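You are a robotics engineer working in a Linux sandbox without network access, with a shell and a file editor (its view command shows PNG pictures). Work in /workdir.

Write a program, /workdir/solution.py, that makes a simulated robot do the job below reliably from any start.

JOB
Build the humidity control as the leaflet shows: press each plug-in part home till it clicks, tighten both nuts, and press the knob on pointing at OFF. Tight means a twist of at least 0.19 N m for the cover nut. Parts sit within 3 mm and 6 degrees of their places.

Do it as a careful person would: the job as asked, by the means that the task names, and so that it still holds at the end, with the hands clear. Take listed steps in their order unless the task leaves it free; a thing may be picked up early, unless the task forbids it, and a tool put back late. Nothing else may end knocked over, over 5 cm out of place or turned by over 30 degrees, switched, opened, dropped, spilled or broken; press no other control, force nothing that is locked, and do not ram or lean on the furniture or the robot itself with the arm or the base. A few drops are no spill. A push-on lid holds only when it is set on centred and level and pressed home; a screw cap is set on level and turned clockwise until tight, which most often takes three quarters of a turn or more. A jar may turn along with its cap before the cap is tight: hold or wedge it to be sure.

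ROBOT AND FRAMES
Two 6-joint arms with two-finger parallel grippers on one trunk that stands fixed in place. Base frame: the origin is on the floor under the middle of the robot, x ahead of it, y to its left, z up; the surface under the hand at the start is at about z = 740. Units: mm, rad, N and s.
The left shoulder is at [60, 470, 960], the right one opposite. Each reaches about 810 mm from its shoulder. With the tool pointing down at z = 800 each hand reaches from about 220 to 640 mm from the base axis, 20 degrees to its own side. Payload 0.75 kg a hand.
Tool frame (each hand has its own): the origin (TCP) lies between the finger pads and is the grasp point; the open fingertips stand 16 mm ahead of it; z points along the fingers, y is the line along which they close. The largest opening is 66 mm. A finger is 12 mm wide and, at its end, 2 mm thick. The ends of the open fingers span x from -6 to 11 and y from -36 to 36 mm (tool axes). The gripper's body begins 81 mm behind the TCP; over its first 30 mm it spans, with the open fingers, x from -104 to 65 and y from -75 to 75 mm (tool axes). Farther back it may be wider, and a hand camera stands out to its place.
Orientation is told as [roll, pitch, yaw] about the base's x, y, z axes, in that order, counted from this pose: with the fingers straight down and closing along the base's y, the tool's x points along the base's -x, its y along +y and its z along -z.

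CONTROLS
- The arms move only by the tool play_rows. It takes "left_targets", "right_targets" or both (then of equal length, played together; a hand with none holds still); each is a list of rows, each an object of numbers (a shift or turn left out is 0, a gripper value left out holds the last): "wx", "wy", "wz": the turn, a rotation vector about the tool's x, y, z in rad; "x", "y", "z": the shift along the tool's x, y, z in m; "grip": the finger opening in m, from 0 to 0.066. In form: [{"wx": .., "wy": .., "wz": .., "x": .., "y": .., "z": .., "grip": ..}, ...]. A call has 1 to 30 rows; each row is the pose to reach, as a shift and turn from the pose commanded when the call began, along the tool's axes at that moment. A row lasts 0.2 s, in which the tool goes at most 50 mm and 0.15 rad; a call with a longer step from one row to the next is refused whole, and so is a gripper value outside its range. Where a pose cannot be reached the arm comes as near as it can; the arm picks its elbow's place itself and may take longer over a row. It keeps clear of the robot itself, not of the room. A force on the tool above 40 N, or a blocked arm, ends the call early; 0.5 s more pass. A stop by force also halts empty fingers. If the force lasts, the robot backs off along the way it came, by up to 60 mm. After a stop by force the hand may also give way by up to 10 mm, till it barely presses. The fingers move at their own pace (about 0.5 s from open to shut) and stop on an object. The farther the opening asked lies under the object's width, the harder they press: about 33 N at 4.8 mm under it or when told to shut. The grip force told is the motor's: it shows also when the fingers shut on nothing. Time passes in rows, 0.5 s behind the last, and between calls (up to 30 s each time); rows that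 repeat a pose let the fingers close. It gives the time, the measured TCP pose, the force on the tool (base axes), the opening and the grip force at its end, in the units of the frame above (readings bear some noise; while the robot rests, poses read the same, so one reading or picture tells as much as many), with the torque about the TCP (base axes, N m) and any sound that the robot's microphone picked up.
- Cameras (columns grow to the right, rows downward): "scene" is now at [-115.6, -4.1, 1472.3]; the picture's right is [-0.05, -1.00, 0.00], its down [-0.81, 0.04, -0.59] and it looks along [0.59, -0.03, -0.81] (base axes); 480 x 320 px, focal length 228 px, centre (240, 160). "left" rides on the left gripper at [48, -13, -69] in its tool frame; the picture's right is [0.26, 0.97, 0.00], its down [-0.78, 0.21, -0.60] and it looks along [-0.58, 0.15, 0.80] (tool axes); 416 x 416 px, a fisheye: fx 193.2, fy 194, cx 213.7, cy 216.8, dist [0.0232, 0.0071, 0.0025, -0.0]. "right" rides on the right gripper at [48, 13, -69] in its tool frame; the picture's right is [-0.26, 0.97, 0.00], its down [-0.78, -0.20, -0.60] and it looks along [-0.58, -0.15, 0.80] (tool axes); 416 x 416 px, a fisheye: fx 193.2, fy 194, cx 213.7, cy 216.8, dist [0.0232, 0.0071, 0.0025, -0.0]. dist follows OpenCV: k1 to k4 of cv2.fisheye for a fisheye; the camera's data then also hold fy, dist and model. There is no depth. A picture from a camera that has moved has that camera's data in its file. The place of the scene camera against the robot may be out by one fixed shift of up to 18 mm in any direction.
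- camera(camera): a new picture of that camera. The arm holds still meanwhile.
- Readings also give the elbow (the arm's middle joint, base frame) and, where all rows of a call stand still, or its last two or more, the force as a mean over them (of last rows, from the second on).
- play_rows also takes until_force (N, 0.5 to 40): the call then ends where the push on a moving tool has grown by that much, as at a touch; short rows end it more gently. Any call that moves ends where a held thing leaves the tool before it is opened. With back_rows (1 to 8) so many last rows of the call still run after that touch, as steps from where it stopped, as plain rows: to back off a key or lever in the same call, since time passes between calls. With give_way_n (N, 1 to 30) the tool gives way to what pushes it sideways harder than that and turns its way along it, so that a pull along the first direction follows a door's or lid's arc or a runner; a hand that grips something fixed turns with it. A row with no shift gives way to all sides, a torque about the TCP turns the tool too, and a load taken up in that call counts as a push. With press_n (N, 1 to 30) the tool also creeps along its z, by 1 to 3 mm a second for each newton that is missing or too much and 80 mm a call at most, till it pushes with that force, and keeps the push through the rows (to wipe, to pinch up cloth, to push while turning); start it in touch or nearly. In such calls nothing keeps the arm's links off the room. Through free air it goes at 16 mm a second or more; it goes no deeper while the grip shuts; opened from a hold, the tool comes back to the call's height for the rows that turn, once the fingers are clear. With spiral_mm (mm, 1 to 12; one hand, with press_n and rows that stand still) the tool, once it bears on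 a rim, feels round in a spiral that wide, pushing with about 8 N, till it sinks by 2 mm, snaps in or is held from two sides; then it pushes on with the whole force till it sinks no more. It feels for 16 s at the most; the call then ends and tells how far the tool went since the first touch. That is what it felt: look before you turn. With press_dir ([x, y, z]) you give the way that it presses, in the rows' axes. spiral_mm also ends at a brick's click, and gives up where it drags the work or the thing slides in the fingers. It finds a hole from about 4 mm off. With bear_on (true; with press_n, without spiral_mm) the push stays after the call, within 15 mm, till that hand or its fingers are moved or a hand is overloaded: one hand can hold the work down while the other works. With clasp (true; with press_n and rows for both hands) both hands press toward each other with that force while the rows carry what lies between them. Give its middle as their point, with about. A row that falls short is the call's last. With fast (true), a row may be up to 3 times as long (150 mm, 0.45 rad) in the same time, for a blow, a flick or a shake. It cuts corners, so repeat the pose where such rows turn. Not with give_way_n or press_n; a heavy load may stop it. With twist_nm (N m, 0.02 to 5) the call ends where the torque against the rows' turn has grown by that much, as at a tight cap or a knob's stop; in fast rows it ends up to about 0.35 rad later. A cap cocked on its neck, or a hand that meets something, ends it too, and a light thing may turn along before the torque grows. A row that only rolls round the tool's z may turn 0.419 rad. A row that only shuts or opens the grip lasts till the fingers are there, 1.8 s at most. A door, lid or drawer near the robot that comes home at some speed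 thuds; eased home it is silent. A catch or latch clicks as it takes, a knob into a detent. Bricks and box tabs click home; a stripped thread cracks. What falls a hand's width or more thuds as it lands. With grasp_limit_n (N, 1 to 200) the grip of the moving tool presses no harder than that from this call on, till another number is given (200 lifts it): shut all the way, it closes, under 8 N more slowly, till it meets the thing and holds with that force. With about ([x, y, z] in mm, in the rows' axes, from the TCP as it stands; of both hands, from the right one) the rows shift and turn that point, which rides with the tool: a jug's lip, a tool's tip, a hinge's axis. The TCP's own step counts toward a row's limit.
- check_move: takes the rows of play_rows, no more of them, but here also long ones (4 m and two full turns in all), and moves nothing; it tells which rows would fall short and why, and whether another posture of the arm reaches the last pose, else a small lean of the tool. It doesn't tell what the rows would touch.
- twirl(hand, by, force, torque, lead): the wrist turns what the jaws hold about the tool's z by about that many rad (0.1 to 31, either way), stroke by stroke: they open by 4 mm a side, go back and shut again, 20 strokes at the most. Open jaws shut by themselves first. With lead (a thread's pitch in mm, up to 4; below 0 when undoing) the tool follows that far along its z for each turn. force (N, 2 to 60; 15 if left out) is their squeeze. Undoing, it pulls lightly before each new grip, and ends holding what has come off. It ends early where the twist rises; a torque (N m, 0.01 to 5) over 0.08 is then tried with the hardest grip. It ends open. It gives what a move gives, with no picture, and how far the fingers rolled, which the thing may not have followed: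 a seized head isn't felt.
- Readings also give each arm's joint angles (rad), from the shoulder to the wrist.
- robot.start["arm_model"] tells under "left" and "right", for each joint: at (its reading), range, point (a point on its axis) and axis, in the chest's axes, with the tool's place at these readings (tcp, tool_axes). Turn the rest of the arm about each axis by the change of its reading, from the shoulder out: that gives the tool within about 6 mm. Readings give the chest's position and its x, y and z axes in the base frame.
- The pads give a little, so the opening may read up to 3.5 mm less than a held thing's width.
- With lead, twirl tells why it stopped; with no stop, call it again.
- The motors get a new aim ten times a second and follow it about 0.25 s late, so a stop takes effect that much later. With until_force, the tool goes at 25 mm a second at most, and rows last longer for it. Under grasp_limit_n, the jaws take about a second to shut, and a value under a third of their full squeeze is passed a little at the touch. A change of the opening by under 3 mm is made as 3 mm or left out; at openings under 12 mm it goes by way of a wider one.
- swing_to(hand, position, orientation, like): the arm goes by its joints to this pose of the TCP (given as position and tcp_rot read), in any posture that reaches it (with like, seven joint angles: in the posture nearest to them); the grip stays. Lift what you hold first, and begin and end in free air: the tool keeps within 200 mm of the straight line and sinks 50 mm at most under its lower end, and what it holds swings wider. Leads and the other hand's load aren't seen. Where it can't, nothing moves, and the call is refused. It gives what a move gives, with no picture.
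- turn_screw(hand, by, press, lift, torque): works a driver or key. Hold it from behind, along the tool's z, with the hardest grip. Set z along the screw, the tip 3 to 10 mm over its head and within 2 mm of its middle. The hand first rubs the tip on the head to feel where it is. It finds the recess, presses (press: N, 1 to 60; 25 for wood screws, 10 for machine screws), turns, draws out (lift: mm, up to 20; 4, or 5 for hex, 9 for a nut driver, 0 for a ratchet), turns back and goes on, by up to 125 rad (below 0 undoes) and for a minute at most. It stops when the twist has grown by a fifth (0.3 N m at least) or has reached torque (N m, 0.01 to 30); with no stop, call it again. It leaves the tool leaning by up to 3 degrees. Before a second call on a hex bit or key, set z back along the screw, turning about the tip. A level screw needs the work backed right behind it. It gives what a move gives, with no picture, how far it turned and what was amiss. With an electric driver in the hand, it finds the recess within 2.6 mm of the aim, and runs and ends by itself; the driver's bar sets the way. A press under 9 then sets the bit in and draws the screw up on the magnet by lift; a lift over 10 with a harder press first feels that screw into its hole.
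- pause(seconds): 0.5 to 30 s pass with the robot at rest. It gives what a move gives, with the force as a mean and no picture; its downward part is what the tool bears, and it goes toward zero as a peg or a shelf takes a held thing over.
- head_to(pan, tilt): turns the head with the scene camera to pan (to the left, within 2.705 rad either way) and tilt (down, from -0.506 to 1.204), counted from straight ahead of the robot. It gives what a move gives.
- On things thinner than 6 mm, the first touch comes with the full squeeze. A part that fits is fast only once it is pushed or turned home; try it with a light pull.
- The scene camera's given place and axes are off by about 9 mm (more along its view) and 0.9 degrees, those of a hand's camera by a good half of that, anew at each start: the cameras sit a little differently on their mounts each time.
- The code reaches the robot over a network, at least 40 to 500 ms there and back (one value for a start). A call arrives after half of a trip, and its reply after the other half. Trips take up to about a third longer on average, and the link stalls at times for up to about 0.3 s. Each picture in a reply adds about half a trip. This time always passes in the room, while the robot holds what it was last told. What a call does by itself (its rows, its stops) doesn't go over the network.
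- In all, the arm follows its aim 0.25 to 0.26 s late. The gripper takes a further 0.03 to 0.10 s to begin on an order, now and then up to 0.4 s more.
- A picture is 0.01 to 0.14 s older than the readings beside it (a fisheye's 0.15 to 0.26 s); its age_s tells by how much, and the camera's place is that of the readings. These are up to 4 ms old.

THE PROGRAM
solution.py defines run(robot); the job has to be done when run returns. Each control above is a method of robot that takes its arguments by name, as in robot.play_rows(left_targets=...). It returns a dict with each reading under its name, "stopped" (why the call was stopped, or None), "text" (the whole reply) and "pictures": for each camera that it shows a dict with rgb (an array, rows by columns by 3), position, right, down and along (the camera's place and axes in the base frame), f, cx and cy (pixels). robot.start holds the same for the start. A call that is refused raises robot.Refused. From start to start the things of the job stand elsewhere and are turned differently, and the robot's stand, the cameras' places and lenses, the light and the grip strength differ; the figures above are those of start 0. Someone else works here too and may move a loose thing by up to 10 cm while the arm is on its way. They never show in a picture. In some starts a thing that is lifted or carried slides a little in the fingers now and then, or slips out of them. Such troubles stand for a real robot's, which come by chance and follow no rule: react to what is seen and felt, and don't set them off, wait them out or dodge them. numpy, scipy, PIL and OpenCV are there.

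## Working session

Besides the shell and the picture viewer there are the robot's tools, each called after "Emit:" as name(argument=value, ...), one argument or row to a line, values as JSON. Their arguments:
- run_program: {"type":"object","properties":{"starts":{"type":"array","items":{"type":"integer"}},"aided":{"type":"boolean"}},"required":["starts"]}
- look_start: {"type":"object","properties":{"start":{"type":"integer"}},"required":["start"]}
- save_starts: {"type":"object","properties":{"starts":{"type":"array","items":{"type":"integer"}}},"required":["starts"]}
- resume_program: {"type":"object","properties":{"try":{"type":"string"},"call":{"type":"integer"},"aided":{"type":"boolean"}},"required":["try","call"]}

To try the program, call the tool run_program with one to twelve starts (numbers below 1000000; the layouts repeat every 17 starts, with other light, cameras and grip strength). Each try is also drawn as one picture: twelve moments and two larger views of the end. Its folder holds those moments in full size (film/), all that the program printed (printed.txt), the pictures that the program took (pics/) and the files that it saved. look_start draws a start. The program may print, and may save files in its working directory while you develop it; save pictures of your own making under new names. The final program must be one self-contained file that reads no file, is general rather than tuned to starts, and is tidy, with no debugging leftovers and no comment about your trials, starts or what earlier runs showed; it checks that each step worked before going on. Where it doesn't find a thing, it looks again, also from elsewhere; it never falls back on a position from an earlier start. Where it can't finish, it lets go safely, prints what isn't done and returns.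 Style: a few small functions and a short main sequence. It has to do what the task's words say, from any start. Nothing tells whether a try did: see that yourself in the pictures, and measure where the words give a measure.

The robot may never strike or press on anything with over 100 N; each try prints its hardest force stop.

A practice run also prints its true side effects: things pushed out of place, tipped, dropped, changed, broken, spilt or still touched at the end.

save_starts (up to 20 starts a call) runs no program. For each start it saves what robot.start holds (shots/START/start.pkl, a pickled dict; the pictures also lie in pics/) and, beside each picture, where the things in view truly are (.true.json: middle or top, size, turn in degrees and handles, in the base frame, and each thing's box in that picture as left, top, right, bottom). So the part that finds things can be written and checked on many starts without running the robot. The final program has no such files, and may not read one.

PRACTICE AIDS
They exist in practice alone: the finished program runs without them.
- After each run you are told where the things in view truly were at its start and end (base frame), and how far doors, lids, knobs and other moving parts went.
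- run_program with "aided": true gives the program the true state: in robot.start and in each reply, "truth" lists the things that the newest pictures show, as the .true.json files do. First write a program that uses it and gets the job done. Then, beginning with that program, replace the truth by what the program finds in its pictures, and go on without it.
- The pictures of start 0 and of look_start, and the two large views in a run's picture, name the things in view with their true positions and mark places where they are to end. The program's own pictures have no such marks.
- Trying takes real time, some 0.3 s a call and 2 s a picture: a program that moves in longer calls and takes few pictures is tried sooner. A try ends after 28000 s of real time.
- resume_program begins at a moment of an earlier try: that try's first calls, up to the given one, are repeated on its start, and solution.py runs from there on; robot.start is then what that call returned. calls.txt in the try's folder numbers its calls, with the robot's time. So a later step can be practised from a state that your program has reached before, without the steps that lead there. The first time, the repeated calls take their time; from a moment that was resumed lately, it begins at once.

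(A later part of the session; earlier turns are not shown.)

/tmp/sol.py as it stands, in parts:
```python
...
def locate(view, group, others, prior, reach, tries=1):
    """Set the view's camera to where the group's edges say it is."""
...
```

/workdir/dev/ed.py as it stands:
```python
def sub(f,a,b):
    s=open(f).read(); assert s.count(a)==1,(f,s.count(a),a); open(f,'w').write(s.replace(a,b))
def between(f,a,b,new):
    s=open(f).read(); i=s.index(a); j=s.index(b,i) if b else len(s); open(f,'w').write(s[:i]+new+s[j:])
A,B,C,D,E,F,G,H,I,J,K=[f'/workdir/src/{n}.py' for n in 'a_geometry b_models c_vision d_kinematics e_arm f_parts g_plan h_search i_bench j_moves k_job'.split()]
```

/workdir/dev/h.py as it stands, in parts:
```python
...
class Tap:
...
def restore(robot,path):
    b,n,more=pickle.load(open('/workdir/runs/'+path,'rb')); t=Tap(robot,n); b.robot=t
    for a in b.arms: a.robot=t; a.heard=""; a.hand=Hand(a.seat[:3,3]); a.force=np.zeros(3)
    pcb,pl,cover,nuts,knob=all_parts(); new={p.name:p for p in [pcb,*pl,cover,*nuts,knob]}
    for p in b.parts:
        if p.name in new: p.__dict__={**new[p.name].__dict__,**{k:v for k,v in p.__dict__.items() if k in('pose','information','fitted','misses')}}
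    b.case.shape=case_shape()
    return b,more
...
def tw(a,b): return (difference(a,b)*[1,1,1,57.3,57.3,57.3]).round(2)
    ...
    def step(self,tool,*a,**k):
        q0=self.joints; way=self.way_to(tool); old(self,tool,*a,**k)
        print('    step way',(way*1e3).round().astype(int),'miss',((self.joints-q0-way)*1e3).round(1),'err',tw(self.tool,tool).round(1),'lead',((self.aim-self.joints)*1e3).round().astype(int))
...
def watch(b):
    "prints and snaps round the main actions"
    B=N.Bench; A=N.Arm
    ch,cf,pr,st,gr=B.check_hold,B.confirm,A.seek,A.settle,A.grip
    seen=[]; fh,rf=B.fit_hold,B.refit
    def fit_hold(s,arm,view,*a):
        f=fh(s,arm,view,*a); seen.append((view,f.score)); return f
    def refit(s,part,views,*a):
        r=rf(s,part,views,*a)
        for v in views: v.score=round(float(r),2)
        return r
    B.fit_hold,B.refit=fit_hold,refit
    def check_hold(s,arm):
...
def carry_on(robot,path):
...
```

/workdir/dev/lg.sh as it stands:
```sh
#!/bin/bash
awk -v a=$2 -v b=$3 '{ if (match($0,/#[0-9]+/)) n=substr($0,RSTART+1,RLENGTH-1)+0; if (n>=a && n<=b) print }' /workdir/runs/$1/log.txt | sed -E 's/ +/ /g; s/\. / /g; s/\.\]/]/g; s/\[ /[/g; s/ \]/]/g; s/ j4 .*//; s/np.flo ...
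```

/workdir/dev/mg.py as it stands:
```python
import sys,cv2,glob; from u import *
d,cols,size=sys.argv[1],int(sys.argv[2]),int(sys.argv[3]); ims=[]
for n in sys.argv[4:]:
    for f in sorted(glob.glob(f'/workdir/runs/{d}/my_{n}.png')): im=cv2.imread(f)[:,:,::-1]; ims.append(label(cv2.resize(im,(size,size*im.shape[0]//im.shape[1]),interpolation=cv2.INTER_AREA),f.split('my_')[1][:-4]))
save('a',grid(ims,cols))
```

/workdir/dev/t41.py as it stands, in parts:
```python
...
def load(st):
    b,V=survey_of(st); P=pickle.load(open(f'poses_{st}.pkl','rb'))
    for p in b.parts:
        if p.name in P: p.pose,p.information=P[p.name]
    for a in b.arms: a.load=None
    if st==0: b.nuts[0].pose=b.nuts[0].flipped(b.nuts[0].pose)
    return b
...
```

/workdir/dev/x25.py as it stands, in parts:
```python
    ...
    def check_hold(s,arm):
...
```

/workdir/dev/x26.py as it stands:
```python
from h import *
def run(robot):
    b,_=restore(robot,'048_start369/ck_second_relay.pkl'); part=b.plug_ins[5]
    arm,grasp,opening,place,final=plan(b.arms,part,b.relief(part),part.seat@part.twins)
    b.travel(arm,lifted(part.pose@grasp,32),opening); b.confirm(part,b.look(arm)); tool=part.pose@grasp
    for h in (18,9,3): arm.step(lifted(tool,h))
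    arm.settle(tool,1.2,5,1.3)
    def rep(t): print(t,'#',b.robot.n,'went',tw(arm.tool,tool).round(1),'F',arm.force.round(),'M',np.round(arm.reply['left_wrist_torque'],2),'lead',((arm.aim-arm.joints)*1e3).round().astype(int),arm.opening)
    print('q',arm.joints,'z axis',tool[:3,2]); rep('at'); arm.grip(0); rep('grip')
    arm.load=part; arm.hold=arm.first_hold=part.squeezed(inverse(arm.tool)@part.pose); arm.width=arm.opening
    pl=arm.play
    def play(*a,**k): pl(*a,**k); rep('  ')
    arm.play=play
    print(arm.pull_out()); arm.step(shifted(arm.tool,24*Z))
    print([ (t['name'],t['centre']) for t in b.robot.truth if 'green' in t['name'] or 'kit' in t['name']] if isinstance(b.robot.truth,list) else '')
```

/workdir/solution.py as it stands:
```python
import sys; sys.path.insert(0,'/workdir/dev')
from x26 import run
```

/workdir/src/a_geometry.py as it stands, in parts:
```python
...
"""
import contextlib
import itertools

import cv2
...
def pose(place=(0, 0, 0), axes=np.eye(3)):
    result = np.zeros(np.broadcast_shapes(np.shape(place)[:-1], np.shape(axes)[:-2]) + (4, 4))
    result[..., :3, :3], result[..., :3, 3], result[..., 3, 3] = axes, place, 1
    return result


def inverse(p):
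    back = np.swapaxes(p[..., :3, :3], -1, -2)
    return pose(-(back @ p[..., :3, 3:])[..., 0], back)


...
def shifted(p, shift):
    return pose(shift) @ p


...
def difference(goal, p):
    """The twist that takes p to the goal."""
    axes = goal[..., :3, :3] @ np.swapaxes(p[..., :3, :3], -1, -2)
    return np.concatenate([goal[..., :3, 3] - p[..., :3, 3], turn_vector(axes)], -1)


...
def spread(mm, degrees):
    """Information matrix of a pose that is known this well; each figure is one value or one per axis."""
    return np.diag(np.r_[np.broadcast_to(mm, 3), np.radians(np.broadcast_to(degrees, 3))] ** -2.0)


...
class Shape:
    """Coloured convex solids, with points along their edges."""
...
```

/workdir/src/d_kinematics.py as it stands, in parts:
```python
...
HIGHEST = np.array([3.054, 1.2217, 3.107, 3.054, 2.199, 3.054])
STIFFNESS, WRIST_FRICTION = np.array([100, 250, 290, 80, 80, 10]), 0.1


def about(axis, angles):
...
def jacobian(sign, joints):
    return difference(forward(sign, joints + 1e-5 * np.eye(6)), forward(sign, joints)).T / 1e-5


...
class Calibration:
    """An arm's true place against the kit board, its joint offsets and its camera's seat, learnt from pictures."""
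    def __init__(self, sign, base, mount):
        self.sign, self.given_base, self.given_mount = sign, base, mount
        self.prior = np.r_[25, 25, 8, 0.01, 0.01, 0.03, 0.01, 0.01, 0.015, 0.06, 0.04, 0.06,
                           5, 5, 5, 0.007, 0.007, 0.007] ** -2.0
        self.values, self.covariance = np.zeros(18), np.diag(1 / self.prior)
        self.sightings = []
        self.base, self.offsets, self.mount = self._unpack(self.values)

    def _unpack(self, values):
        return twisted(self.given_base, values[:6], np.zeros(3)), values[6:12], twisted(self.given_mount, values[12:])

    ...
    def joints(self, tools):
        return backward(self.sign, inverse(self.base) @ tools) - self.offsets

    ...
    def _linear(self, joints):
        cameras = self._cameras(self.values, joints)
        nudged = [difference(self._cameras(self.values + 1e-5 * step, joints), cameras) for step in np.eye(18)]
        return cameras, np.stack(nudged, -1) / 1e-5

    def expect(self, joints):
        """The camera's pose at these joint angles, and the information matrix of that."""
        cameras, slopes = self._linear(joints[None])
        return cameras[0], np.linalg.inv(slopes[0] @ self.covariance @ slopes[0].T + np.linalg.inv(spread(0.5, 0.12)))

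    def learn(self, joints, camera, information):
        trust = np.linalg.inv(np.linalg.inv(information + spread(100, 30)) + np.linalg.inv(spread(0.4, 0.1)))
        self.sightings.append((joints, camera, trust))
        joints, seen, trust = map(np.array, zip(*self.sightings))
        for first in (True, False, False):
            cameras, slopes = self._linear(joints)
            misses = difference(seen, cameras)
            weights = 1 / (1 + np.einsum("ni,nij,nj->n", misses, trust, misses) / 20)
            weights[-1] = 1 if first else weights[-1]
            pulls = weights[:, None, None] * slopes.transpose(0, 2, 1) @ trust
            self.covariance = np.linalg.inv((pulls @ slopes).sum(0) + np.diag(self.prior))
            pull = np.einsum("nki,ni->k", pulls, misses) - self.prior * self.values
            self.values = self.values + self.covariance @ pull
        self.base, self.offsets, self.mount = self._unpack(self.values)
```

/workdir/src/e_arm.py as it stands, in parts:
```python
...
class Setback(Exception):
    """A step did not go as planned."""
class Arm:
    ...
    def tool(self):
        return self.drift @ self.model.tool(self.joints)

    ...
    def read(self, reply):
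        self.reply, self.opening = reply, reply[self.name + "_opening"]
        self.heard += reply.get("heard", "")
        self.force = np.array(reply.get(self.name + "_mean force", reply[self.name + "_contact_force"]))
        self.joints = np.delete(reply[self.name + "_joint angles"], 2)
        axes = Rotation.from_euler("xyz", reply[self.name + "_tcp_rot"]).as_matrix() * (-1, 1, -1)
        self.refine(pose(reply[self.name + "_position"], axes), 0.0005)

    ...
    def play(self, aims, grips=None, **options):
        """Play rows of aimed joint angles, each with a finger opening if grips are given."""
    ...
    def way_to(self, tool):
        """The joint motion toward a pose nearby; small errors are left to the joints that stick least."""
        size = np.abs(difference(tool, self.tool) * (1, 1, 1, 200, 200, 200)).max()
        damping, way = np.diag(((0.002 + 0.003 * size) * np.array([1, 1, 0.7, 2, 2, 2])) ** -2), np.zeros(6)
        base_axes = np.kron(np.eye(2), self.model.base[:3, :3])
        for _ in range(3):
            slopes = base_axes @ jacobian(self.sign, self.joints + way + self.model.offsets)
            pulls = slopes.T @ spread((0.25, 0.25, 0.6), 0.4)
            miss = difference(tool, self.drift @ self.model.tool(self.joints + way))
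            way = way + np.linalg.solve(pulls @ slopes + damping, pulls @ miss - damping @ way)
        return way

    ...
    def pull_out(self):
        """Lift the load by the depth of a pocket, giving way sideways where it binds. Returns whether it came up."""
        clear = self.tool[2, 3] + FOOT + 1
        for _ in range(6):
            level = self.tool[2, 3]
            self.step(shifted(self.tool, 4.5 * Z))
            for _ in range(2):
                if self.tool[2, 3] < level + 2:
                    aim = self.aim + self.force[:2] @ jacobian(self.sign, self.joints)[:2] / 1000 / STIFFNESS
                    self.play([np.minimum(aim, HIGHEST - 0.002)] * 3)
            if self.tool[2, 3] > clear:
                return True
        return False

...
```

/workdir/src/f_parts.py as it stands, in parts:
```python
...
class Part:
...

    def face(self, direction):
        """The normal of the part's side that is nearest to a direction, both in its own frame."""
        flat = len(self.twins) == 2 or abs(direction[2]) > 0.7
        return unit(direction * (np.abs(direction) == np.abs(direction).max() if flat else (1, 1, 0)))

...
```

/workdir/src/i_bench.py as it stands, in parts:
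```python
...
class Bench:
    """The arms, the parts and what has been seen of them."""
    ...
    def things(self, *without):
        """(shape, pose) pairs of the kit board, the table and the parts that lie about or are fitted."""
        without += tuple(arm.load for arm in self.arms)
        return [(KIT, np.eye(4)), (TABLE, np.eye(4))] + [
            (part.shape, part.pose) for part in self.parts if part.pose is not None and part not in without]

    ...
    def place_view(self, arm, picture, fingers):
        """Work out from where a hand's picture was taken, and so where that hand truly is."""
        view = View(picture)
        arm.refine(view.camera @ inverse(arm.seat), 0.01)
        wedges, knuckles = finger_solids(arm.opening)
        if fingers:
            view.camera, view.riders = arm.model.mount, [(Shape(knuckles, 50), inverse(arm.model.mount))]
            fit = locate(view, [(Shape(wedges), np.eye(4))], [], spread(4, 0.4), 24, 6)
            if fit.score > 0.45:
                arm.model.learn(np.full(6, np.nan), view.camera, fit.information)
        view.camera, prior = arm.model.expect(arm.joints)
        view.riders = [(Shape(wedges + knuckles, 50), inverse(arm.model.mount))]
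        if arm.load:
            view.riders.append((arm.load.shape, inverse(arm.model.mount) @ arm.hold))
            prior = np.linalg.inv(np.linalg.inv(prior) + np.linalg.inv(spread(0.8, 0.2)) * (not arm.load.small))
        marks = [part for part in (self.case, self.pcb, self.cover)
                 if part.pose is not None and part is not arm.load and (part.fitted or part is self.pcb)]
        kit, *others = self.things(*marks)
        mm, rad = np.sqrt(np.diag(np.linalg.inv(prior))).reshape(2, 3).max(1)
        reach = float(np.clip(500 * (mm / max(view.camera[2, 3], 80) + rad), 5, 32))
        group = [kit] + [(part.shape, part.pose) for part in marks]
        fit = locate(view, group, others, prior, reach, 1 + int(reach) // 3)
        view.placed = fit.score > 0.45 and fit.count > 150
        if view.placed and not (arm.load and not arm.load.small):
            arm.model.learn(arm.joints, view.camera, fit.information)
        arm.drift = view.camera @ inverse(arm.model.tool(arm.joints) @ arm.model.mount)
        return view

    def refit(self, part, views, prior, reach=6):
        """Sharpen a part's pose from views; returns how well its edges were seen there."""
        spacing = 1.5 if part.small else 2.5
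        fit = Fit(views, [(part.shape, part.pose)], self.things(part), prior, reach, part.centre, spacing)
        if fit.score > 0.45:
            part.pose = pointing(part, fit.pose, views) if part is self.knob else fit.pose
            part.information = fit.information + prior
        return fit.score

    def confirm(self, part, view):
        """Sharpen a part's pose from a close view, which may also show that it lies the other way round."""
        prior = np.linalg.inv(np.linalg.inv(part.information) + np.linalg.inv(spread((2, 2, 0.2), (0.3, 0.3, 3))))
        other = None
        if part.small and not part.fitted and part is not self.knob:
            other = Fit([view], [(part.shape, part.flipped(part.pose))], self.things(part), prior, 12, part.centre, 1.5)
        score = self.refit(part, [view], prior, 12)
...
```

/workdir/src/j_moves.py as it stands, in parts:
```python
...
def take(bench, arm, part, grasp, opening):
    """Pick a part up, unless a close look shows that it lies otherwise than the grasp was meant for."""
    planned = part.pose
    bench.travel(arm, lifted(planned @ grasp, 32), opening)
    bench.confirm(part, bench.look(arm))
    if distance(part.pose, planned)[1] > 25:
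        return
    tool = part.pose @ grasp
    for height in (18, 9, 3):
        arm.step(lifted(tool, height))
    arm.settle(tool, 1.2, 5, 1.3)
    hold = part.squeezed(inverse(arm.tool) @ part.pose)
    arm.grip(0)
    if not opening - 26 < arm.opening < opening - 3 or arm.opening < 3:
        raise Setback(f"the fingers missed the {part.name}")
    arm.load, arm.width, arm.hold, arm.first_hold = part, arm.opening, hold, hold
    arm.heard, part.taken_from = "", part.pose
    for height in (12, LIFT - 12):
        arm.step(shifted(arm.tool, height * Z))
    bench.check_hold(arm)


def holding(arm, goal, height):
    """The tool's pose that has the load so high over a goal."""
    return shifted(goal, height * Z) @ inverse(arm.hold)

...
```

Emit:
resume_program(
  try="048_start369",
  call=458,
  aided=true,
)

```text
start 369: the program ran to its end; ended at 728 s after 12 calls; force stops 0; side effects: hs plug green is still touched; picture: runs/050_start369/film.png
truly, at the start (base frame, mm): circuit board middle [540.0, 295.0, 796.0], turned -90.0 degrees; control cover middle [540.0, -215.0, 783.0], turned -90.0 degrees; plug-in relay middle [293.0, 440.0, 754.0], turned 143.0 degrees; plug-in relay middle [327.0, 120.0, 763.0], turned 107.0 degrees; purple fuse middle [394.0, 173.0, 764.0], turned -8.0 degrees; red fuse middle [330.0, 22.0, 756.0], turned -44.0 degrees; humidity sensor middle [428.0, 175.0, 759.0], turned 92.0 degrees; green terminal plug middle [375.0, -160.0, 765.0], turned -90.0 degrees; orange terminal plug middle [344.0, -35.0, 758.0], turned -118.0 degrees; blue terminal plug middle [339.0, -231.0, 758.0], turned 64.0 degrees; grey terminal plug middle [343.0, -104.0, 758.0], turned 119.0 degrees; cover nut middle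 [406.0, -316.0, 758.0], turned -97.0 degrees; cover nut middle [312.0, -310.0, 758.0], turned -96.0 degrees; control knob middle [375.0, 40.0, 762.0], turned -20.0 degrees; control kit board middle [470.0, 40.0, 750.0], turned -90.0 degrees; control case middle [515.0, 40.0, 787.0], turned -90.0 degrees
truly, at the end (base frame, mm): circuit board middle [514.0, 40.0, 800.0], turned -90.0 degrees; control cover middle [540.0, -215.0, 783.0], turned -90.0 degrees; humidity sensor middle [510.0, -8.0, 784.0], turned 90.0 degrees; green terminal plug middle [382.0, -161.0, 801.0], turned -88.0 degrees; orange terminal plug middle [344.0, -35.0, 758.0], turned -118.0 degrees; blue terminal plug middle [339.0, -231.0, 758.0], turned 64.0 degrees; grey terminal plug middle [343.0, -104.0, 758.0], turned 119.0 degrees; cover nut middle [406.0, -316.0, 758.0], turned -97.0 degrees; cover nut middle [312.0, -310.0, 758.0], turned -96.0 degrees; control knob middle [375.0, 40.0, 762.0], turned -20.0 degrees; control kit board middle [470.0, 40.0, 750.0], turned -90.0 degrees; control case middle [515.0, 40.0, 787.0], turned -90.0 degrees; humidity control leaflet middle [789.0, 16.0, 873.0], turned -87.0 degrees
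q [0.98 1.1  0.91 0.82 0.55 2.02] z axis [ 0.   -0.71 -0.71]
at # 466 went [-0.6 -0.4  0.9 -0.1  0.   0. ] F [-4.  6.  2.] M [-0.01 -0.02  0.05] lead [  1  -3 -18  -7   4   9] 21.9
grip # 467 went [ 1.2  0.   1.1 -0.2 -0.1  0.1] F [-1.  2.  3.] M [ 0.09  0.06 -0.15] lead [  3  -4 -17  -8   6  13] 12.0
   # 468 went [ 0.8  0.7  1.2  0.1 -0.   0.3] F [ 10. -16.  -9.] M [-0.16 -0.03 -0.03] lead [  2 -41  -6  -5  12   8] 12.0
   # 469 went [ 7.1 -2.3 15.5 -1.3 -0.7  1.4] F [ 2. -2. -4.] M [ 0.01  0.09 -0.01] lead [ -2 -36 -21   4  -7  -4] 12.0
True
   # 470 went [ 6.9 -1.2 36.7 -1.  -0.8  1.5] F [ 6. -8. -4.] M [-0.08 -0.05  0.11] lead [ -2 -37 -11  -1   6   3] 12.0
[('green terminal plug', [382.0, -161.0, 801.0]), ('control kit board', [470.0, 40.0, 750.0])]
```

```bash
cd /workdir/dev && cat > /tmp/e103.py <<'EOF'
from ed import *
sub(E,'''            for _ in range(2):
                if self.tool[2, 3] < level + 2:
                    aim = self.aim + self.force[:2] @ jacobian(self.sign, self.joints)[:2] / 1000 / STIFFNESS
                    self.play([np.minimum(aim, HIGHEST - 0.002)] * 3)
''','''            for _ in range(3):
                if self.tool[2, 3] < level + 2 and np.hypot(*self.force[:2]) > 5:
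                    relief = 0.5 * self.force[:2] @ jacobian(self.sign, self.joints)[:2] / 1000 / STIFFNESS
                    self.play([np.minimum(self.aim + relief, HIGHEST - 0.002)] * 3)
''')
sub(J,'''    arm.load, arm.width, arm.hold, arm.first_hold = part, arm.opening, hold, hold
    arm.heard, part.taken_from = "", part.pose
    for height in (12, LIFT - 12):
        arm.step(shifted(arm.tool, height * Z))
    bench.check_hold(arm)
''','''    arm.load, arm.width, arm.hold, arm.first_hold = part, arm.opening, hold, hold
    arm.heard, part.taken_from = "", part.pose
    if not part.is_in_pocket():
        arm.step(shifted(arm.tool, 12 * Z))
    elif not arm.pull_out():
        arm.load = None
        raise Setback(f"the {part.name} is caught in its pocket")
    arm.step(shifted(arm.tool, (LIFT - 12) * Z))
    bench.check_hold(arm)
''')
sub(F,'''    def face(self, direction):
''','''    def is_in_pocket(self):
        """Whether a plug-in part stands on its foot, as in a pocket or a socket."""
        return len(self.twins) == 2 and self.pose[2, 2] > 0.9

    def face(self, direction):
''')
sub(D,'''        self.prior = np.r_[25, 25, 8, 0.01, 0.01, 0.03, 0.01, 0.01, 0.015, 0.06, 0.04, 0.06,
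                           5, 5, 5, 0.007, 0.007, 0.007] ** -2.0
        self.values, self.covariance = np.zeros(18), np.diag(1 / self.prior)
        self.sightings = []
        self.base, self.offsets, self.mount = self._unpack(self.values)
''','''        doubts = [25, 25, 8, 0.01, 0.01, 0.03, 0.01, 0.01, 0.015, 0.06, 0.04, 0.06, 5, 5, 5, 0.007, 0.007, 0.007]
        self._begin(np.zeros(18), np.diag(doubts) ** 2)

    def _begin(self, values, covariance):
        self.values, self.covariance, self.sightings = values, covariance, []
        self.first_values, self.prior = values, np.linalg.inv(covariance)
        self.base, self.offsets, self.mount = self._unpack(values)

    def follow(self, push):
        """Go on from what has been learnt, after the kit board has slid by about that twist."""
        self._begin(self.values + SLIDES @ push, self.covariance + SLIDES @ PUSH_DOUBT @ SLIDES.T / 9)
''')
sub(D,'''STIFFNESS, WRIST_FRICTION = np.array([100, 250, 290, 80, 80, 10]), 0.1
''','''STIFFNESS, WRIST_FRICTION = np.array([100, 250, 290, 80, 80, 10]), 0.1
SLIDES, PUSH_DOUBT = np.eye(18, 6) * (1, 1, 0, 0, 0, 1), np.linalg.inv(spread(8, 1))
''')
sub(D,'''    def expect(self, joints):
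        """The camera's pose at these joint angles, and the information matrix of that."""
        cameras, slopes = self._linear(joints[None])
        return cameras[0], np.linalg.inv(slopes[0] @ self.covariance @ slopes[0].T + np.linalg.inv(spread(0.5, 0.12)))
''','''    def expect(self, joints, pushed):
        """The camera's pose at these joint angles and its covariance, which is wider if the kit board was pushed."""
        [camera], [slopes] = self._linear(joints[None])
        covariance = self.covariance + pushed * SLIDES @ PUSH_DOUBT @ SLIDES.T
        return camera, slopes @ covariance @ slopes.T + np.linalg.inv(spread(0.5, 0.12))
''')
sub(D,'''            self.covariance = np.linalg.inv((pulls @ slopes).sum(0) + np.diag(self.prior))
            pull = np.einsum("nki,ni->k", pulls, misses) - self.prior * self.values
''','''            self.covariance = np.linalg.inv((pulls @ slopes).sum(0) + self.prior)
            pull = np.einsum("nki,ni->k", pulls, misses) - self.prior @ (self.values - self.first_values)
''')
between(I,'''        view.camera, prior = arm.model.expect(arm.joints)
''','''    def refit(''','''        view.riders = [(Shape(wedges + knuckles, 50), inverse(arm.model.mount))]
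        if arm.load:
            view.riders.append((arm.load.shape, inverse(arm.model.mount) @ arm.hold))
        fit, _ = self.match(arm, view, pushed=False)
        if fit.score < 0.55 and fit.count > 150:
            other_view = copy.copy(view)
            other, push = self.match(arm, other_view, pushed=True)
            if other.score > max(fit.score + 0.1, 0.52) and other.count > 150 and np.hypot(*push[:2]) > 2.5:
                fit, view = other, other_view
                for each in self.arms:
                    each.model.follow(push)
        view.placed = fit.score > 0.45 and fit.count > 150
        if view.placed and not (arm.load and not arm.load.small):
            arm.model.learn(arm.joints, view.camera, fit.information)
        arm.drift = view.camera @ inverse(arm.model.tool(arm.joints) @ arm.model.mount)
        return view

    def match(self, arm, view, pushed):
        """Place a view by the kit board and the large parts fixed on it; returns the fit, and the board's slide."""
        expected, covariance = arm.model.expect(arm.joints, pushed)
        if arm.load and not arm.load.small:
            covariance = covariance + np.linalg.inv(spread(0.8, 0.2))
        marks = [part for part in (self.case, self.pcb, self.cover)
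                 if part.pose is not None and part is not arm.load and (part.fitted or part is self.pcb)]
        kit, *others = self.things(*marks)
        mm, rad = np.sqrt(np.diag(covariance)).reshape(2, 3).max(1)
        view.camera, reach = expected, float(np.clip(500 * (mm / max(expected[2, 3], 80) + rad), 5, 32))
        group = [kit] + [(part.shape, part.pose) for part in marks]
        fit = locate(view, group, others, np.linalg.inv(covariance), reach, 1 + int(reach) // 3)
        return fit, difference(view.camera @ inverse(expected), np.eye(4))

''')
sub(A,'import contextlib\n','import contextlib\nimport copy\n')
EOF
PYTHONPATH=. python /tmp/e103.py && awk 'length>120' ../src/*.py; python - <<'EOF'
s=open('h.py').read()
s=s.replace('''    for a in b.arms: a.robot=t;''','''    for a in b.arms:
        m=a.model
        if m.prior.ndim==1: m.prior=np.diag(m.prior); m.first_values=np.zeros(18)
    for a in b.arms: a.robot=t;''')
s+='''
_instrument2=instrument
def instrument(b):
    _instrument2(b); mt,fo,po=N.Bench.match,N.Calibration.follow,N.Arm.pull_out
    def match(s,arm,view,pushed):
        t=time.process_time(); f,push=mt(s,arm,view,pushed); print(f' #{s.robot.n} match{"2" if pushed else ""} {f.score:.2f} {f.count}',*([(push*[1,1,1,57,57,57]).round(1),f'{time.process_time()-t:.1f}s'] if pushed else [])); return f,push
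    def follow(s,push):
        if s.sign>0: print(f'#{b.robot.n} FOLLOW',(push*[1,1,1,57,57,57]).round(1))
        fo(s,push)
    def pull_out(s):
        n,t0=s.robot.n,s.tool; r=po(s); print(f' #{s.robot.n} pull_out',r,s.robot.n-n,tw(s.tool,t0).round(1)); return r
    N.Bench.match,N.Calibration.follow,N.Arm.pull_out=match,follow,pull_out
'''
open('h.py','w').write(s)
EOF
cat > x27.py <<'EOF'
"the old lift, so that the board is dragged; then the new matching"
from x25 import *
def run(robot):
    def old(s): s.step(shifted(s.tool,12*Z)); return True
    N.Arm.pull_out=old
    ps=N.persist
    def persist(b,part,move): return False if part is b.cover else ps(b,part,move)
    N.persist=persist
    carry_on(robot,'048_start369/ck_second_relay.pkl')
EOF
cd .. && printf "import sys; sys.path.insert(0,'/workdir/dev')\nfrom x27 import run\n" > solution.py && python -c "import solution"
```

```text
(no output)
```

Emit:
resume_program(
  try="048_start369",
  call=458,
  aided=true,
)

```text
start 369: the program crashed; ended at 876 s after 121 calls; force stops 4, the hardest at 43 N; side effects: none; picture: runs/051_start369/film.png
truly, at the start (base frame, mm): circuit board middle [540.0, 295.0, 796.0], turned -90.0 degrees; control cover middle [540.0, -215.0, 783.0], turned -90.0 degrees; plug-in relay middle [293.0, 440.0, 754.0], turned 143.0 degrees; plug-in relay middle [327.0, 120.0, 763.0], turned 107.0 degrees; purple fuse middle [394.0, 173.0, 764.0], turned -8.0 degrees; red fuse middle [330.0, 22.0, 756.0], turned -44.0 degrees; humidity sensor middle [428.0, 175.0, 759.0], turned 92.0 degrees; green terminal plug middle [375.0, -160.0, 765.0], turned -90.0 degrees; orange terminal plug middle [344.0, -35.0, 758.0], turned -118.0 degrees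; blue terminal plug middle [339.0, -231.0, 758.0], turned 64.0 degrees; grey terminal plug middle [343.0, -104.0, 758.0], turned 119.0 degrees; cover nut middle [406.0, -316.0, 758.0], turned -97.0 degrees; cover nut middle [312.0, -310.0, 758.0], turned -96.0 degrees; control knob middle [375.0, 40.0, 762.0], turned -20.0 degrees; control kit board middle [470.0, 40.0, 750.0], turned -90.0 degrees; control case middle [515.0, 40.0, 787.0], turned -90.0 degrees
truly, at the end (base frame, mm): circuit board middle [511.0, 44.0, 800.0], turned -91.0 degrees; control cover middle [532.0, -211.0, 783.0], turned -91.0 degrees; plug-in relay middle [547.0, -8.0, 786.0], turned 87.0 degrees; plug-in relay middle [547.0, 39.0, 786.0], turned 89.0 degrees; purple fuse middle [510.0, 104.0, 781.0], turned -92.0 degrees; red fuse middle [510.0, 74.0, 780.0], turned 88.0 degrees; humidity sensor middle [507.0, -4.0, 784.0], turned 89.0 degrees; green terminal plug middle [469.0, 104.0, 782.0], turned -91.0 degrees; orange terminal plug middle [338.0, -28.0, 758.0], turned -119.0 degrees; blue terminal plug middle [331.0, -224.0, 758.0], turned 63.0 degrees; grey terminal plug middle [337.0, -97.0, 758.0], turned 118.0 degrees; cover nut middle [397.0, -310.0, 758.0], turned -98.0 degrees; cover nut middle [303.0, -303.0, 758.0], turned -97.0 degrees; control knob middle [370.0, 47.0, 762.0], turned -21.0 degrees; control kit board middle [465.0, 45.0, 750.0], turned -91.0 degrees; control case middle [511.0, 45.0, 787.0], turned -91.0 degrees
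Traceback (most recent call last):
  File "/workdir/dev/x27.py", line 9, in run
    carry_on(robot,'048_start369/ck_second_relay.pkl')
    ~~~~~~~~^^^^^^^^^^^^^^^^^^^^^^^^^^^^^^^^^^^^^^^^^^
  File "/workdir/dev/h.py", line 147, in carry_on
    N.persist=persist; N.Bench=lambda r:b; N.run(robot)
                                           ~~~~~^^^^^^^
  File "/workdir/src/k_job.py", line 132, in run
    while steps and persist(bench, *steps[0]):
                    ~~~~~~~^^^^^^^^^^^^^^^^^^
  File "/workdir/dev/h.py", line 144, in persist
    if started: return ps(bench,part,move)
                       ~~^^^^^^^^^^^^^^^^^
  File "/workdir/dev/h.py", line 125, in persist
    print('TIME',round(max(a.reply['time'] for a in bench.arms)),end=' '); checkpoint(bench,'ready' if move is N.make_reachable else part.name.replace(' ','_'))
                                                                           ~~~~~~~~~~^^^^^^^^^^^^^^^^^^^^^^^^^^^^^^^^^^^^^^^^^^^^^^^^^^^^^^^^^^^^^^^^^^^^^^^^^^^
  File "/workdir/dev/h.py", line 22, in checkpoint
    pickle.dump((b,b.robot.n,more),open(f'ck_{name}.pkl','wb')); print('CK',name,'call',b.robot.n)
    ~~~~~~~~~~~^^^^^^^^^^^^^^^^^^^^^^^^^^^^^^^^^^^^^^^^^^^^^^^^
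_pickle.PicklingError: Can't pickle <class 'n.Bench'>: it's not the same object as n.Bench
```

```bash
cd /workdir/dev; ./lg.sh 051_start369 0 9999 130 | grep -vE "settled|push |grip" | head -90
```

```text
circuit board: done
red fuse: done
purple fuse: done
sensor: done
first relay: done
second relay: done
#458 PLAN green plug left [-95 -200 13] tilts 45.0 45.0 pinch [-0 0 16] [1 -0 -0] cam up 0.7 o 22 sl 0.49 True
 #462 match 0.58 695
 #462 confirm green plug 0.49 True [0.2 -0.5 -0.1 -0.3 0.3 -2.2]
 #468 pull_out True 1 [-1.2 1.4 0.6 0.6 0 0.2]
 #469 row 6 : the force on the tool passed its limit at 40 N (the readings are from after the stop) {} None
green plug: the left arm was stopped: stopped in row 6 : the force on the tool passed its limit at 40 N (the readings are from aft
 #472 row 4 : the force on the tool passed its limit at 40 N (the readings are from after the stop) {} None
 #473 match 0.28 548
 #473 match2 0.62 551 [2.2 -4 -0.9 -0.1 -0 0.4] 0.2s
#473 FOLLOW [2.2 -4 -0.9 -0.1 -0 0.4]
 #473 hold [0.63 0.77] True [2.6 1.6 3.8 -1.1 5.7 -1.9] drift [-0 -0 -0.6]
 #473 true-est [0.5 2.4 3.7] tilt 2 4 yaw -90.0 90
#473 PLAN green plug left held tilts 42.0 39.0 pinch [-1 -3 17] [1 -0 -0] cam up 0.6 o 21 sl 0.49 True
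 #474 row 5 : the force on the tool passed its limit at 40 N (the readings are from after the stop) {} None
green plug: the left arm was stopped: stopped in row 5 : the force on the tool passed its limit at 40 N (the readings are from aft
 #478 match 0.67 584
 #478 hold [0.79 0.78] True [0.3 0.4 0.5 -0.5 1.1 -0.4] drift [1.7 -1.2 -1.5]
 #478 true-est [0.6 3.5 5.6] tilt 2 5 yaw -91.0 90
#478 PLAN green plug left held tilts 41.0 38.0 pinch [-1 -3 18] [1 -0 -0] cam up 0.6 o 21 sl 0.47 True
 #482 match 0.75 1837
 #482 hold [0.69 0.71] True [-0.2 -0.8 -0.3 1 -0.6 1.8] drift [0.4 -0.3 0.6]
 #482 true-est [3 1.4 3.2] tilt 6 2 yaw -91.0 90
 #489 match 0.70 2021
 #489 hold [0.62 0.69] True [-0.3 0.9 0.5 -1.2 0.1 -2] drift [0.8 -0.6 0.6]
 #489 true-est [2.4 2.1 4.3] tilt 5 2 yaw -90.0 91
 #502 match 0.72 1984
 #502 hold [0.58 0.77] True [-0.1 -0 -0.5 -0.1 -1.9 -0.3] drift [0.1 0 -0.5]
 #502 true-est [2.2 2.1 5.7] tilt 8 2 yaw -91.0 90
 #521 match 0.66 1946
 #521 hold [0.48 0.68] True [-1.1 0 -2.1 0 -7.6 -0.3] drift [-0.8 -0.2 -0.4]
 #521 true-est [2.4 2.2 4.7] tilt 12 7 yaw -91.0 91
 #531 row 4 : the force on the tool passed its limit at 43 N (the readings are from after the stop) {} [-5.48, 5.53, 39.06]
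 #537 match 0.65 1950
 #537 hold [0.49 0.55] True [-0.6 0.2 -1.2 -1.6 -0.1 1.2] drift [-0.2 0.2 -1.2]
 #537 true-est [1.2 1.4 6.2] tilt 3 1 yaw -93.0 88
 #552 match 0.71 1900
 #552 hold [0.54 0.74] True [1.4 -0.8 -2.3 0.3 0.1 0.8] drift [-1 -0.2 -0.7]
 #552 true-est [3.4 0.3 3.6] tilt 3 1 yaw -91.0 90
 #566 match 0.64 1926
 #566 hold [0.7 0.62] True [0.8 0.2 0.9 0.2 1.7 -0.1] drift [-0.4 0.6 -1.2]
 #566 true-est [2 1.3 3.9] tilt 2 2 yaw -90.0 91
 #574 {'heard': 'snap'} [-0.36, -0.28, 19.27]
TIME 876 
```

```bash
cd /workdir/dev && python - <<'EOF'
s=open('h.py').read()
s=s.replace("    N.persist=persist; N.Bench=lambda r:b; N.run(robot)","""    B=N.Bench
    def once(r): N.Bench=B; return b
    N.persist=persist; N.Bench=once; N.run(robot)""")
open('h.py','w').write(s)
EOF
```

```text
(no output)
```

Emit:
resume_program(
  try="048_start369",
  call=458,
  aided=true,
)

```text
start 369: the program ran to its end; ended at 1729 s after 686 calls; force stops 4, the hardest at 40 N; side effects: none; picture: runs/052_start369/film.png
truly, at the start (base frame, mm): circuit board middle [540.0, 295.0, 796.0], turned -90.0 degrees; control cover middle [540.0, -215.0, 783.0], turned -90.0 degrees; plug-in relay middle [293.0, 440.0, 754.0], turned 143.0 degrees; plug-in relay middle [327.0, 120.0, 763.0], turned 107.0 degrees; purple fuse middle [394.0, 173.0, 764.0], turned -8.0 degrees; red fuse middle [330.0, 22.0, 756.0], turned -44.0 degrees; humidity sensor middle [428.0, 175.0, 759.0], turned 92.0 degrees; green terminal plug middle [375.0, -160.0, 765.0], turned -90.0 degrees; orange terminal plug middle [344.0, -35.0, 758.0], turned -118.0 degrees; blue terminal plug middle [339.0, -231.0, 758.0], turned 64.0 degrees; grey terminal plug middle [343.0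, -104.0, 758.0], turned 119.0 degrees; cover nut middle [406.0, -316.0, 758.0], turned -97.0 degrees; cover nut middle [312.0, -310.0, 758.0], turned -96.0 degrees; control knob middle [375.0, 40.0, 762.0], turned -20.0 degrees; control kit board middle [470.0, 40.0, 750.0], turned -90.0 degrees; control case middle [515.0, 40.0, 787.0], turned -90.0 degrees
truly, at the end (base frame, mm): circuit board middle [510.0, 47.0, 800.0], turned -91.0 degrees; control cover middle [531.0, -210.0, 783.0], turned -91.0 degrees; plug-in relay middle [545.0, -6.0, 786.0], turned 87.0 degrees; plug-in relay middle [546.0, 41.0, 786.0], turned 88.0 degrees; purple fuse middle [509.0, 107.0, 781.0], turned -92.0 degrees; red fuse middle [509.0, 77.0, 780.0], turned 89.0 degrees; humidity sensor middle [505.0, -1.0, 784.0], turned 88.0 degrees; green terminal plug middle [468.0, 108.0, 781.0], turned 88.0 degrees; orange terminal plug middle [468.0, 68.0, 781.0], turned 88.0 degrees; blue terminal plug middle [467.0, 28.0, 781.0], turned 89.0 degrees; grey terminal plug middle [466.0, -12.0, 781.0], turned 89.0 degrees; cover nut middle [395.0, -309.0, 758.0], turned -98.0 degrees; cover nut middle [301.0, -301.0, 758.0], turned -97.0 degrees; control knob middle [370.0, 48.0, 762.0], turned -21.0 degrees
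```

```bash
cd /workdir/dev; ./lg.sh 052_start369 459 9999 110 | grep -vE "settled|push |grip|true-est| hold " | awk '/ match [0-9]/{printf "%s ",$3; next}{print "\n"$0}' | grep -v '^$' | head -70
```

```text
0.58 
 #462 confirm green plug 0.71 True [-0.9 -0.4 -0.3 0 0.7 0.2]
 #468 pull_out True 1 [-1.1 2 0.6 0.7 0.2 -0.1]
 #469 row 6 : the force on the tool passed its limit at 40 N (the readings are from after the stop) {} None
green plug: the left arm was stopped: stopped in row 6 : the force on the tool passed its limit at 40 N (the r
 #472 row 4 : the force on the tool passed its limit at 40 N (the readings are from after the stop) {} None
0.31 
 #473 match2 0.62 560 [2.3 -3.4 -0.8 -0.1 0 0.4] 0.2s
#473 FOLLOW [2.3 -3.4 -0.8 -0.1 0 0.4]
#473 PLAN green plug left held tilts 42.0 38.0 pinch [-1 -3 18] [1 0 -0] cam up 0.6 o 21 sl 0.47 True
 #474 row 5 : the force on the tool passed its limit at 40 N (the readings are from after the stop) {} None
green plug: the left arm was stopped: stopped in row 5 : the force on the tool passed its limit at 40 N (the r
0.48 
 #478 match2 0.68 592 [3.3 -3 -1.5 -0.1 -0 0.5] 0.2s
#478 FOLLOW [3.3 -3 -1.5 -0.1 -0 0.5]
#478 PLAN green plug left held tilts 41.0 38.0 pinch [-1 -3 18] [1 0 -0] cam up 0.6 o 21 sl 0.47 True
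0.71 0.71 0.72 0.70 0.67 0.66 0.65 0.64 
green plug: the green plug did not go in
0.70 
#599 PLAN green plug left held tilts 37.0 42.0 pinch [-1 -3 18] [1 0 -0.1] cam up 0.7 o 21 sl 0.47 True
0.69 0.67 0.64 0.62 0.63 0.62 0.64 0.62 
green plug: the green plug did not go in
0.63 
#711 PLAN green plug left held tilts 38.0 39.0 pinch [-1 -1 14] [1 0 -0] cam up 0.6 o 21 sl 0.64 [-45 295 0]
0.77 0.76 0.74 
 #725 confirm green plug 0.75 True [-1.2 -1.8 -0.1 0 0 0.3]
#725 PLAN green plug left [-45 291 13] tilts 10.0 10.0 pinch [0 -0 16] [0 1 -0] cam up 0.2 o 37 sl 0.47 True
0.64 
 #729 confirm green plug 0.88 True [-0.3 0.1 -0.1 0.2 0 -0.2]
 #735 pull_out True 1 [-1.3 0.1 7.3 0.2 0.5 -0.4]
0.65 
#737 PLAN green plug left held tilts 11.0 10.0 pinch [-1 -0 14] [0 1 0] cam up 0.2 o 36 sl 0.47 True
0.63 0.58 0.62 0.63 0.68 0.66 0.67 0.68 
 #851 row 6 : the force on the tool passed its limit at 40 N (the readings are from after the stop) {} [1.73, 
green plug: the green plug did not go in
0.69 
#859 PLAN green plug left held tilts 8.0 11.0 pinch [-2 -0 14] [-0 1 -0] cam up 0.2 o 36 sl 0.23 True
0.66 0.62 
 #878 {'heard': 'snap'} [-1.82, 1.22, 18.19]
TIME 1301 CK green_plug call 883
green plug: done
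#883 PLAN orange plug left [-126 -75 6] tilts 45.0 45.0 pinch [0 -0 16] [-0 -1 0] cam up 0.7 o 37 sl 0.46 True
0.76 
 #887 confirm orange plug 0.86 True [0.4 -0.2 0 -0.4 -0.9 0.8]
0.78 
#899 PLAN orange plug left held tilts 45.0 44.0 pinch [1 -0 17] [-0 -1 0] cam up 0.7 o 36 sl 0.47 True
0.65 0.64 
 #915 {'heard': 'snap'} [1.14, -1.53, 22.63]
TIME 1356 CK orange_plug call 920
orange plug: done
#920 PLAN blue plug right [-131 -271 7] tilts 40.0 50.0 pinch [0 0 16] [-0 -1 -0] cam up 0.8 o 37 sl 0.2 True
0.69 
 #926 confirm blue plug 0.87 True [-0 -0.6 -0.2 0 0.2 0.4]
0.69 
#938 PLAN blue plug right held tilts 40.0 51.0 pinch [2 -1 19] [0 -1 -0] cam up 0.8 o 36 sl 0.21 True
0.64 0.60 
 #956 {'heard': 'snap'} [1.0, 2.77, 17.22]
TIME 1420 CK blue_plug call 961
blue plug: done
#961 PLAN grey plug right [-127 -144 6] tilts 30.0 60.0 pinch [-2 0 16] [-0 1 0] cam up -0.9 o 37 sl 0.29 True
0.68 
 #966 confirm grey plug 0.88 True [-0 -0 0 -0.2 -0 0]
0.71 
#974 PLAN grey plug right held tilts 31.0 61.0 pinch [-0 0 15] [0 1 -0] cam up -0.9 o 36 sl 0.27 True
0.57 0.53 
 #985 match2 0.54 1093 [2.2 -0.1 1.1 0.2 0.1 0.1] 6.2s
0.54 
 #999 match2 0.55 923 [2.2 -1.6 -1.3 -0.1 0.2 -0.1] 6.1s
0.53 
 #1014 match2 0.56 852 [0.2 -1 -1.8 0.1 0 0.5] 5.9s
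```

```bash
cd /workdir/dev && ./lg.sh 052_start369 737 880 120 | grep -E "hold|true-est|push (3|9|2[0-9]) |snap" | sed -E 's/drift.*//; s/went \[([^ ]+ [^ ]+ [^ ]+) [^]]*\]/went \1/' | awk '/push 3 /{c++; if(c%2==1) next} {print}' | head -64; python mg.py 052_start369 5 320 0737h 074?h 07[5-9]?h 087?h; ls ../runs/052_start369/my_0[78]*h.png | wc -l
```

```text
 #737 hold [0.79 0.81] True [-1.3 0.1 -1.9 0.2 -0.4 -0.1] 
 #737 true-est [3.6 2.7 1.8] tilt 1 1 yaw 59.0 -120
 #741 hold [0.55 0.55] True [0.2 0.1 0.6 0 1.5 -0.2] 
 #741 true-est [1.9 2.1 1.1] tilt 1 2 yaw -91.0 90
 #750 hold [0.54 0.54] True [0.8 0.2 0.2 -0.6 2.1 -0] 
 #750 true-est [1.3 2.3 3.1] tilt 2 3 yaw -91.0 90
 #756 push 3 [-3 3 6] went -0 -0.3 -0.2 at [2.5 59.7 19]
 #757 push 9 [0 0 16] went 0.2 -0.1 -0.3 at [2.7 59.6 18.7]
 #759 push 23 [-0 0 26] went -0.1 0.1 -0.5 at [2.7 59.7 18.1]
 #765 hold [0.41 0.42] True [2.2 0.3 0.8 -0.5 -2.3 0.2] 
 #765 true-est [-0.5 1.4 4.4] tilt 4 2 yaw -91.0 90
 #770 push 3 [0 -0 6] went 0.2 -0.4 -0.7 at [0.9 60.1 16.9]
 #771 push 9 [2 -2 15] went 0 -0 -0.1 at [1.1 60 16.8]
 #773 push 24 [-1 1 27] went 0.1 -0 -0.3 at [1.1 60 16.4]
 #781 hold [0.5 0.47] True [-1.3 -0.2 -0.1 0.6 -2.5 -0.2] 
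 #781 true-est [-0.4 1 3.9] tilt 1 2 yaw -91.0 91
 #786 push 3 [-1 1 7] went 0.2 -0.1 -0.1 at [2.2 61.5 17.5]
 #787 push 9 [1 -2 15] went -0 0.1 -0.2 at [2.2 61.6 17.3]
 #789 push 22 [-1 0 26] went -0 -0.3 0 at [2.3 61.3 17.3]
 #795 hold [0.48 0.5] True [0.6 0.1 -0.1 -0.4 1 0.4] 
 #795 true-est [-1.5 0.9 4.9] tilt 1 1 yaw -91.0 89
 #800 push 3 [0 -1 9] went 0.7 -0.4 -0.6 at [0.3 60.8 16.9]
 #801 push 9 [1 -2 16] went 0 -0 -0.1 at [0.4 60.7 16.8]
 #803 push 23 [-1 0 25] went -0.2 0.1 -0.1 at [0.1 60.8 16.6]
 #811 hold [0.45 0.49] True [-0.3 0 0.1 0.1 -0.4 0.1] 
 #811 true-est [-1.2 2.5 2.9] tilt 1 0 yaw -91.0 90
 #817 push 3 [0 -1 10] went 0.2 -0 -0.1 at [1.9 60.7 19.4]
 #818 push 9 [1 -2 16] went 0.1 0 -0 at [2 60.7 19.4]
 #820 push 25 [1 -2 30] went 0.2 -0.1 -0.7 at [2.1 60.5 18.6]
 #826 hold [0.39 0.47] True [0 0 0 0 0 0] 
 #826 true-est [-0.7 0.2 4.8] tilt 1 0 yaw -91.0 90
 #832 push 3 [1 -1 8] went 0.3 0.1 -1 at [2.4 60.4 17.1]
 #833 push 9 [1 -1 16] went 0.1 -0 -0.1 at [2.5 60.3 17]
 #835 push 22 [2 -2 27] went -0.2 0.1 -0.1 at [2.4 60.3 16.7]
 #841 hold [0.43 0.43] True [1.2 0.2 0.4 -0.1 2.6 0] 
 #841 true-est [-2.1 1.6 4.1] tilt 1 3 yaw -91.0 90
 #847 push 3 [-0 -0 8] went 0.4 -0.4 -0 at [0.1 61 17.8]
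 #848 push 9 [-0 -0 15] went 0.1 -0 -0.1 at [0.2 60.9 17.6]
 #850 push 23 [-1 1 26] went 0.1 -0 -0.3 at [0.4 60.8 17.2]
 #859 hold [0.58 0.59] True [-3.8 -0.2 -1.9 -0.3 -2.5 -0.3] 
 #859 true-est [2.7 0.6 4.6] tilt 2 2 yaw -90.0 90
 #864 hold [0.71 0.72] True [0.4 -0.2 -0.2 0.5 0.5 -0.4] 
 #864 true-est [1.2 0.2 1.8] tilt 0 1 yaw 89.0 -90
 #871 hold [0.68 0.7] True [1.2 -0.2 0.1 0.2 2.6 -0.1] 
 #871 true-est [0.9 0.4 1.6] tilt 0 3 yaw 89.0 -90
 #876 push 3 [-3 2 7] went 0.1 -0.2 -0.1 at [2.1 59.9 20.1]
 #877 push 9 [-2 1 13] went 0.2 -0 -1.2 at [2.3 59.9 19]
 #878 {'heard': 'snap'} [-1.82, 1.22, 18.19]
16
```

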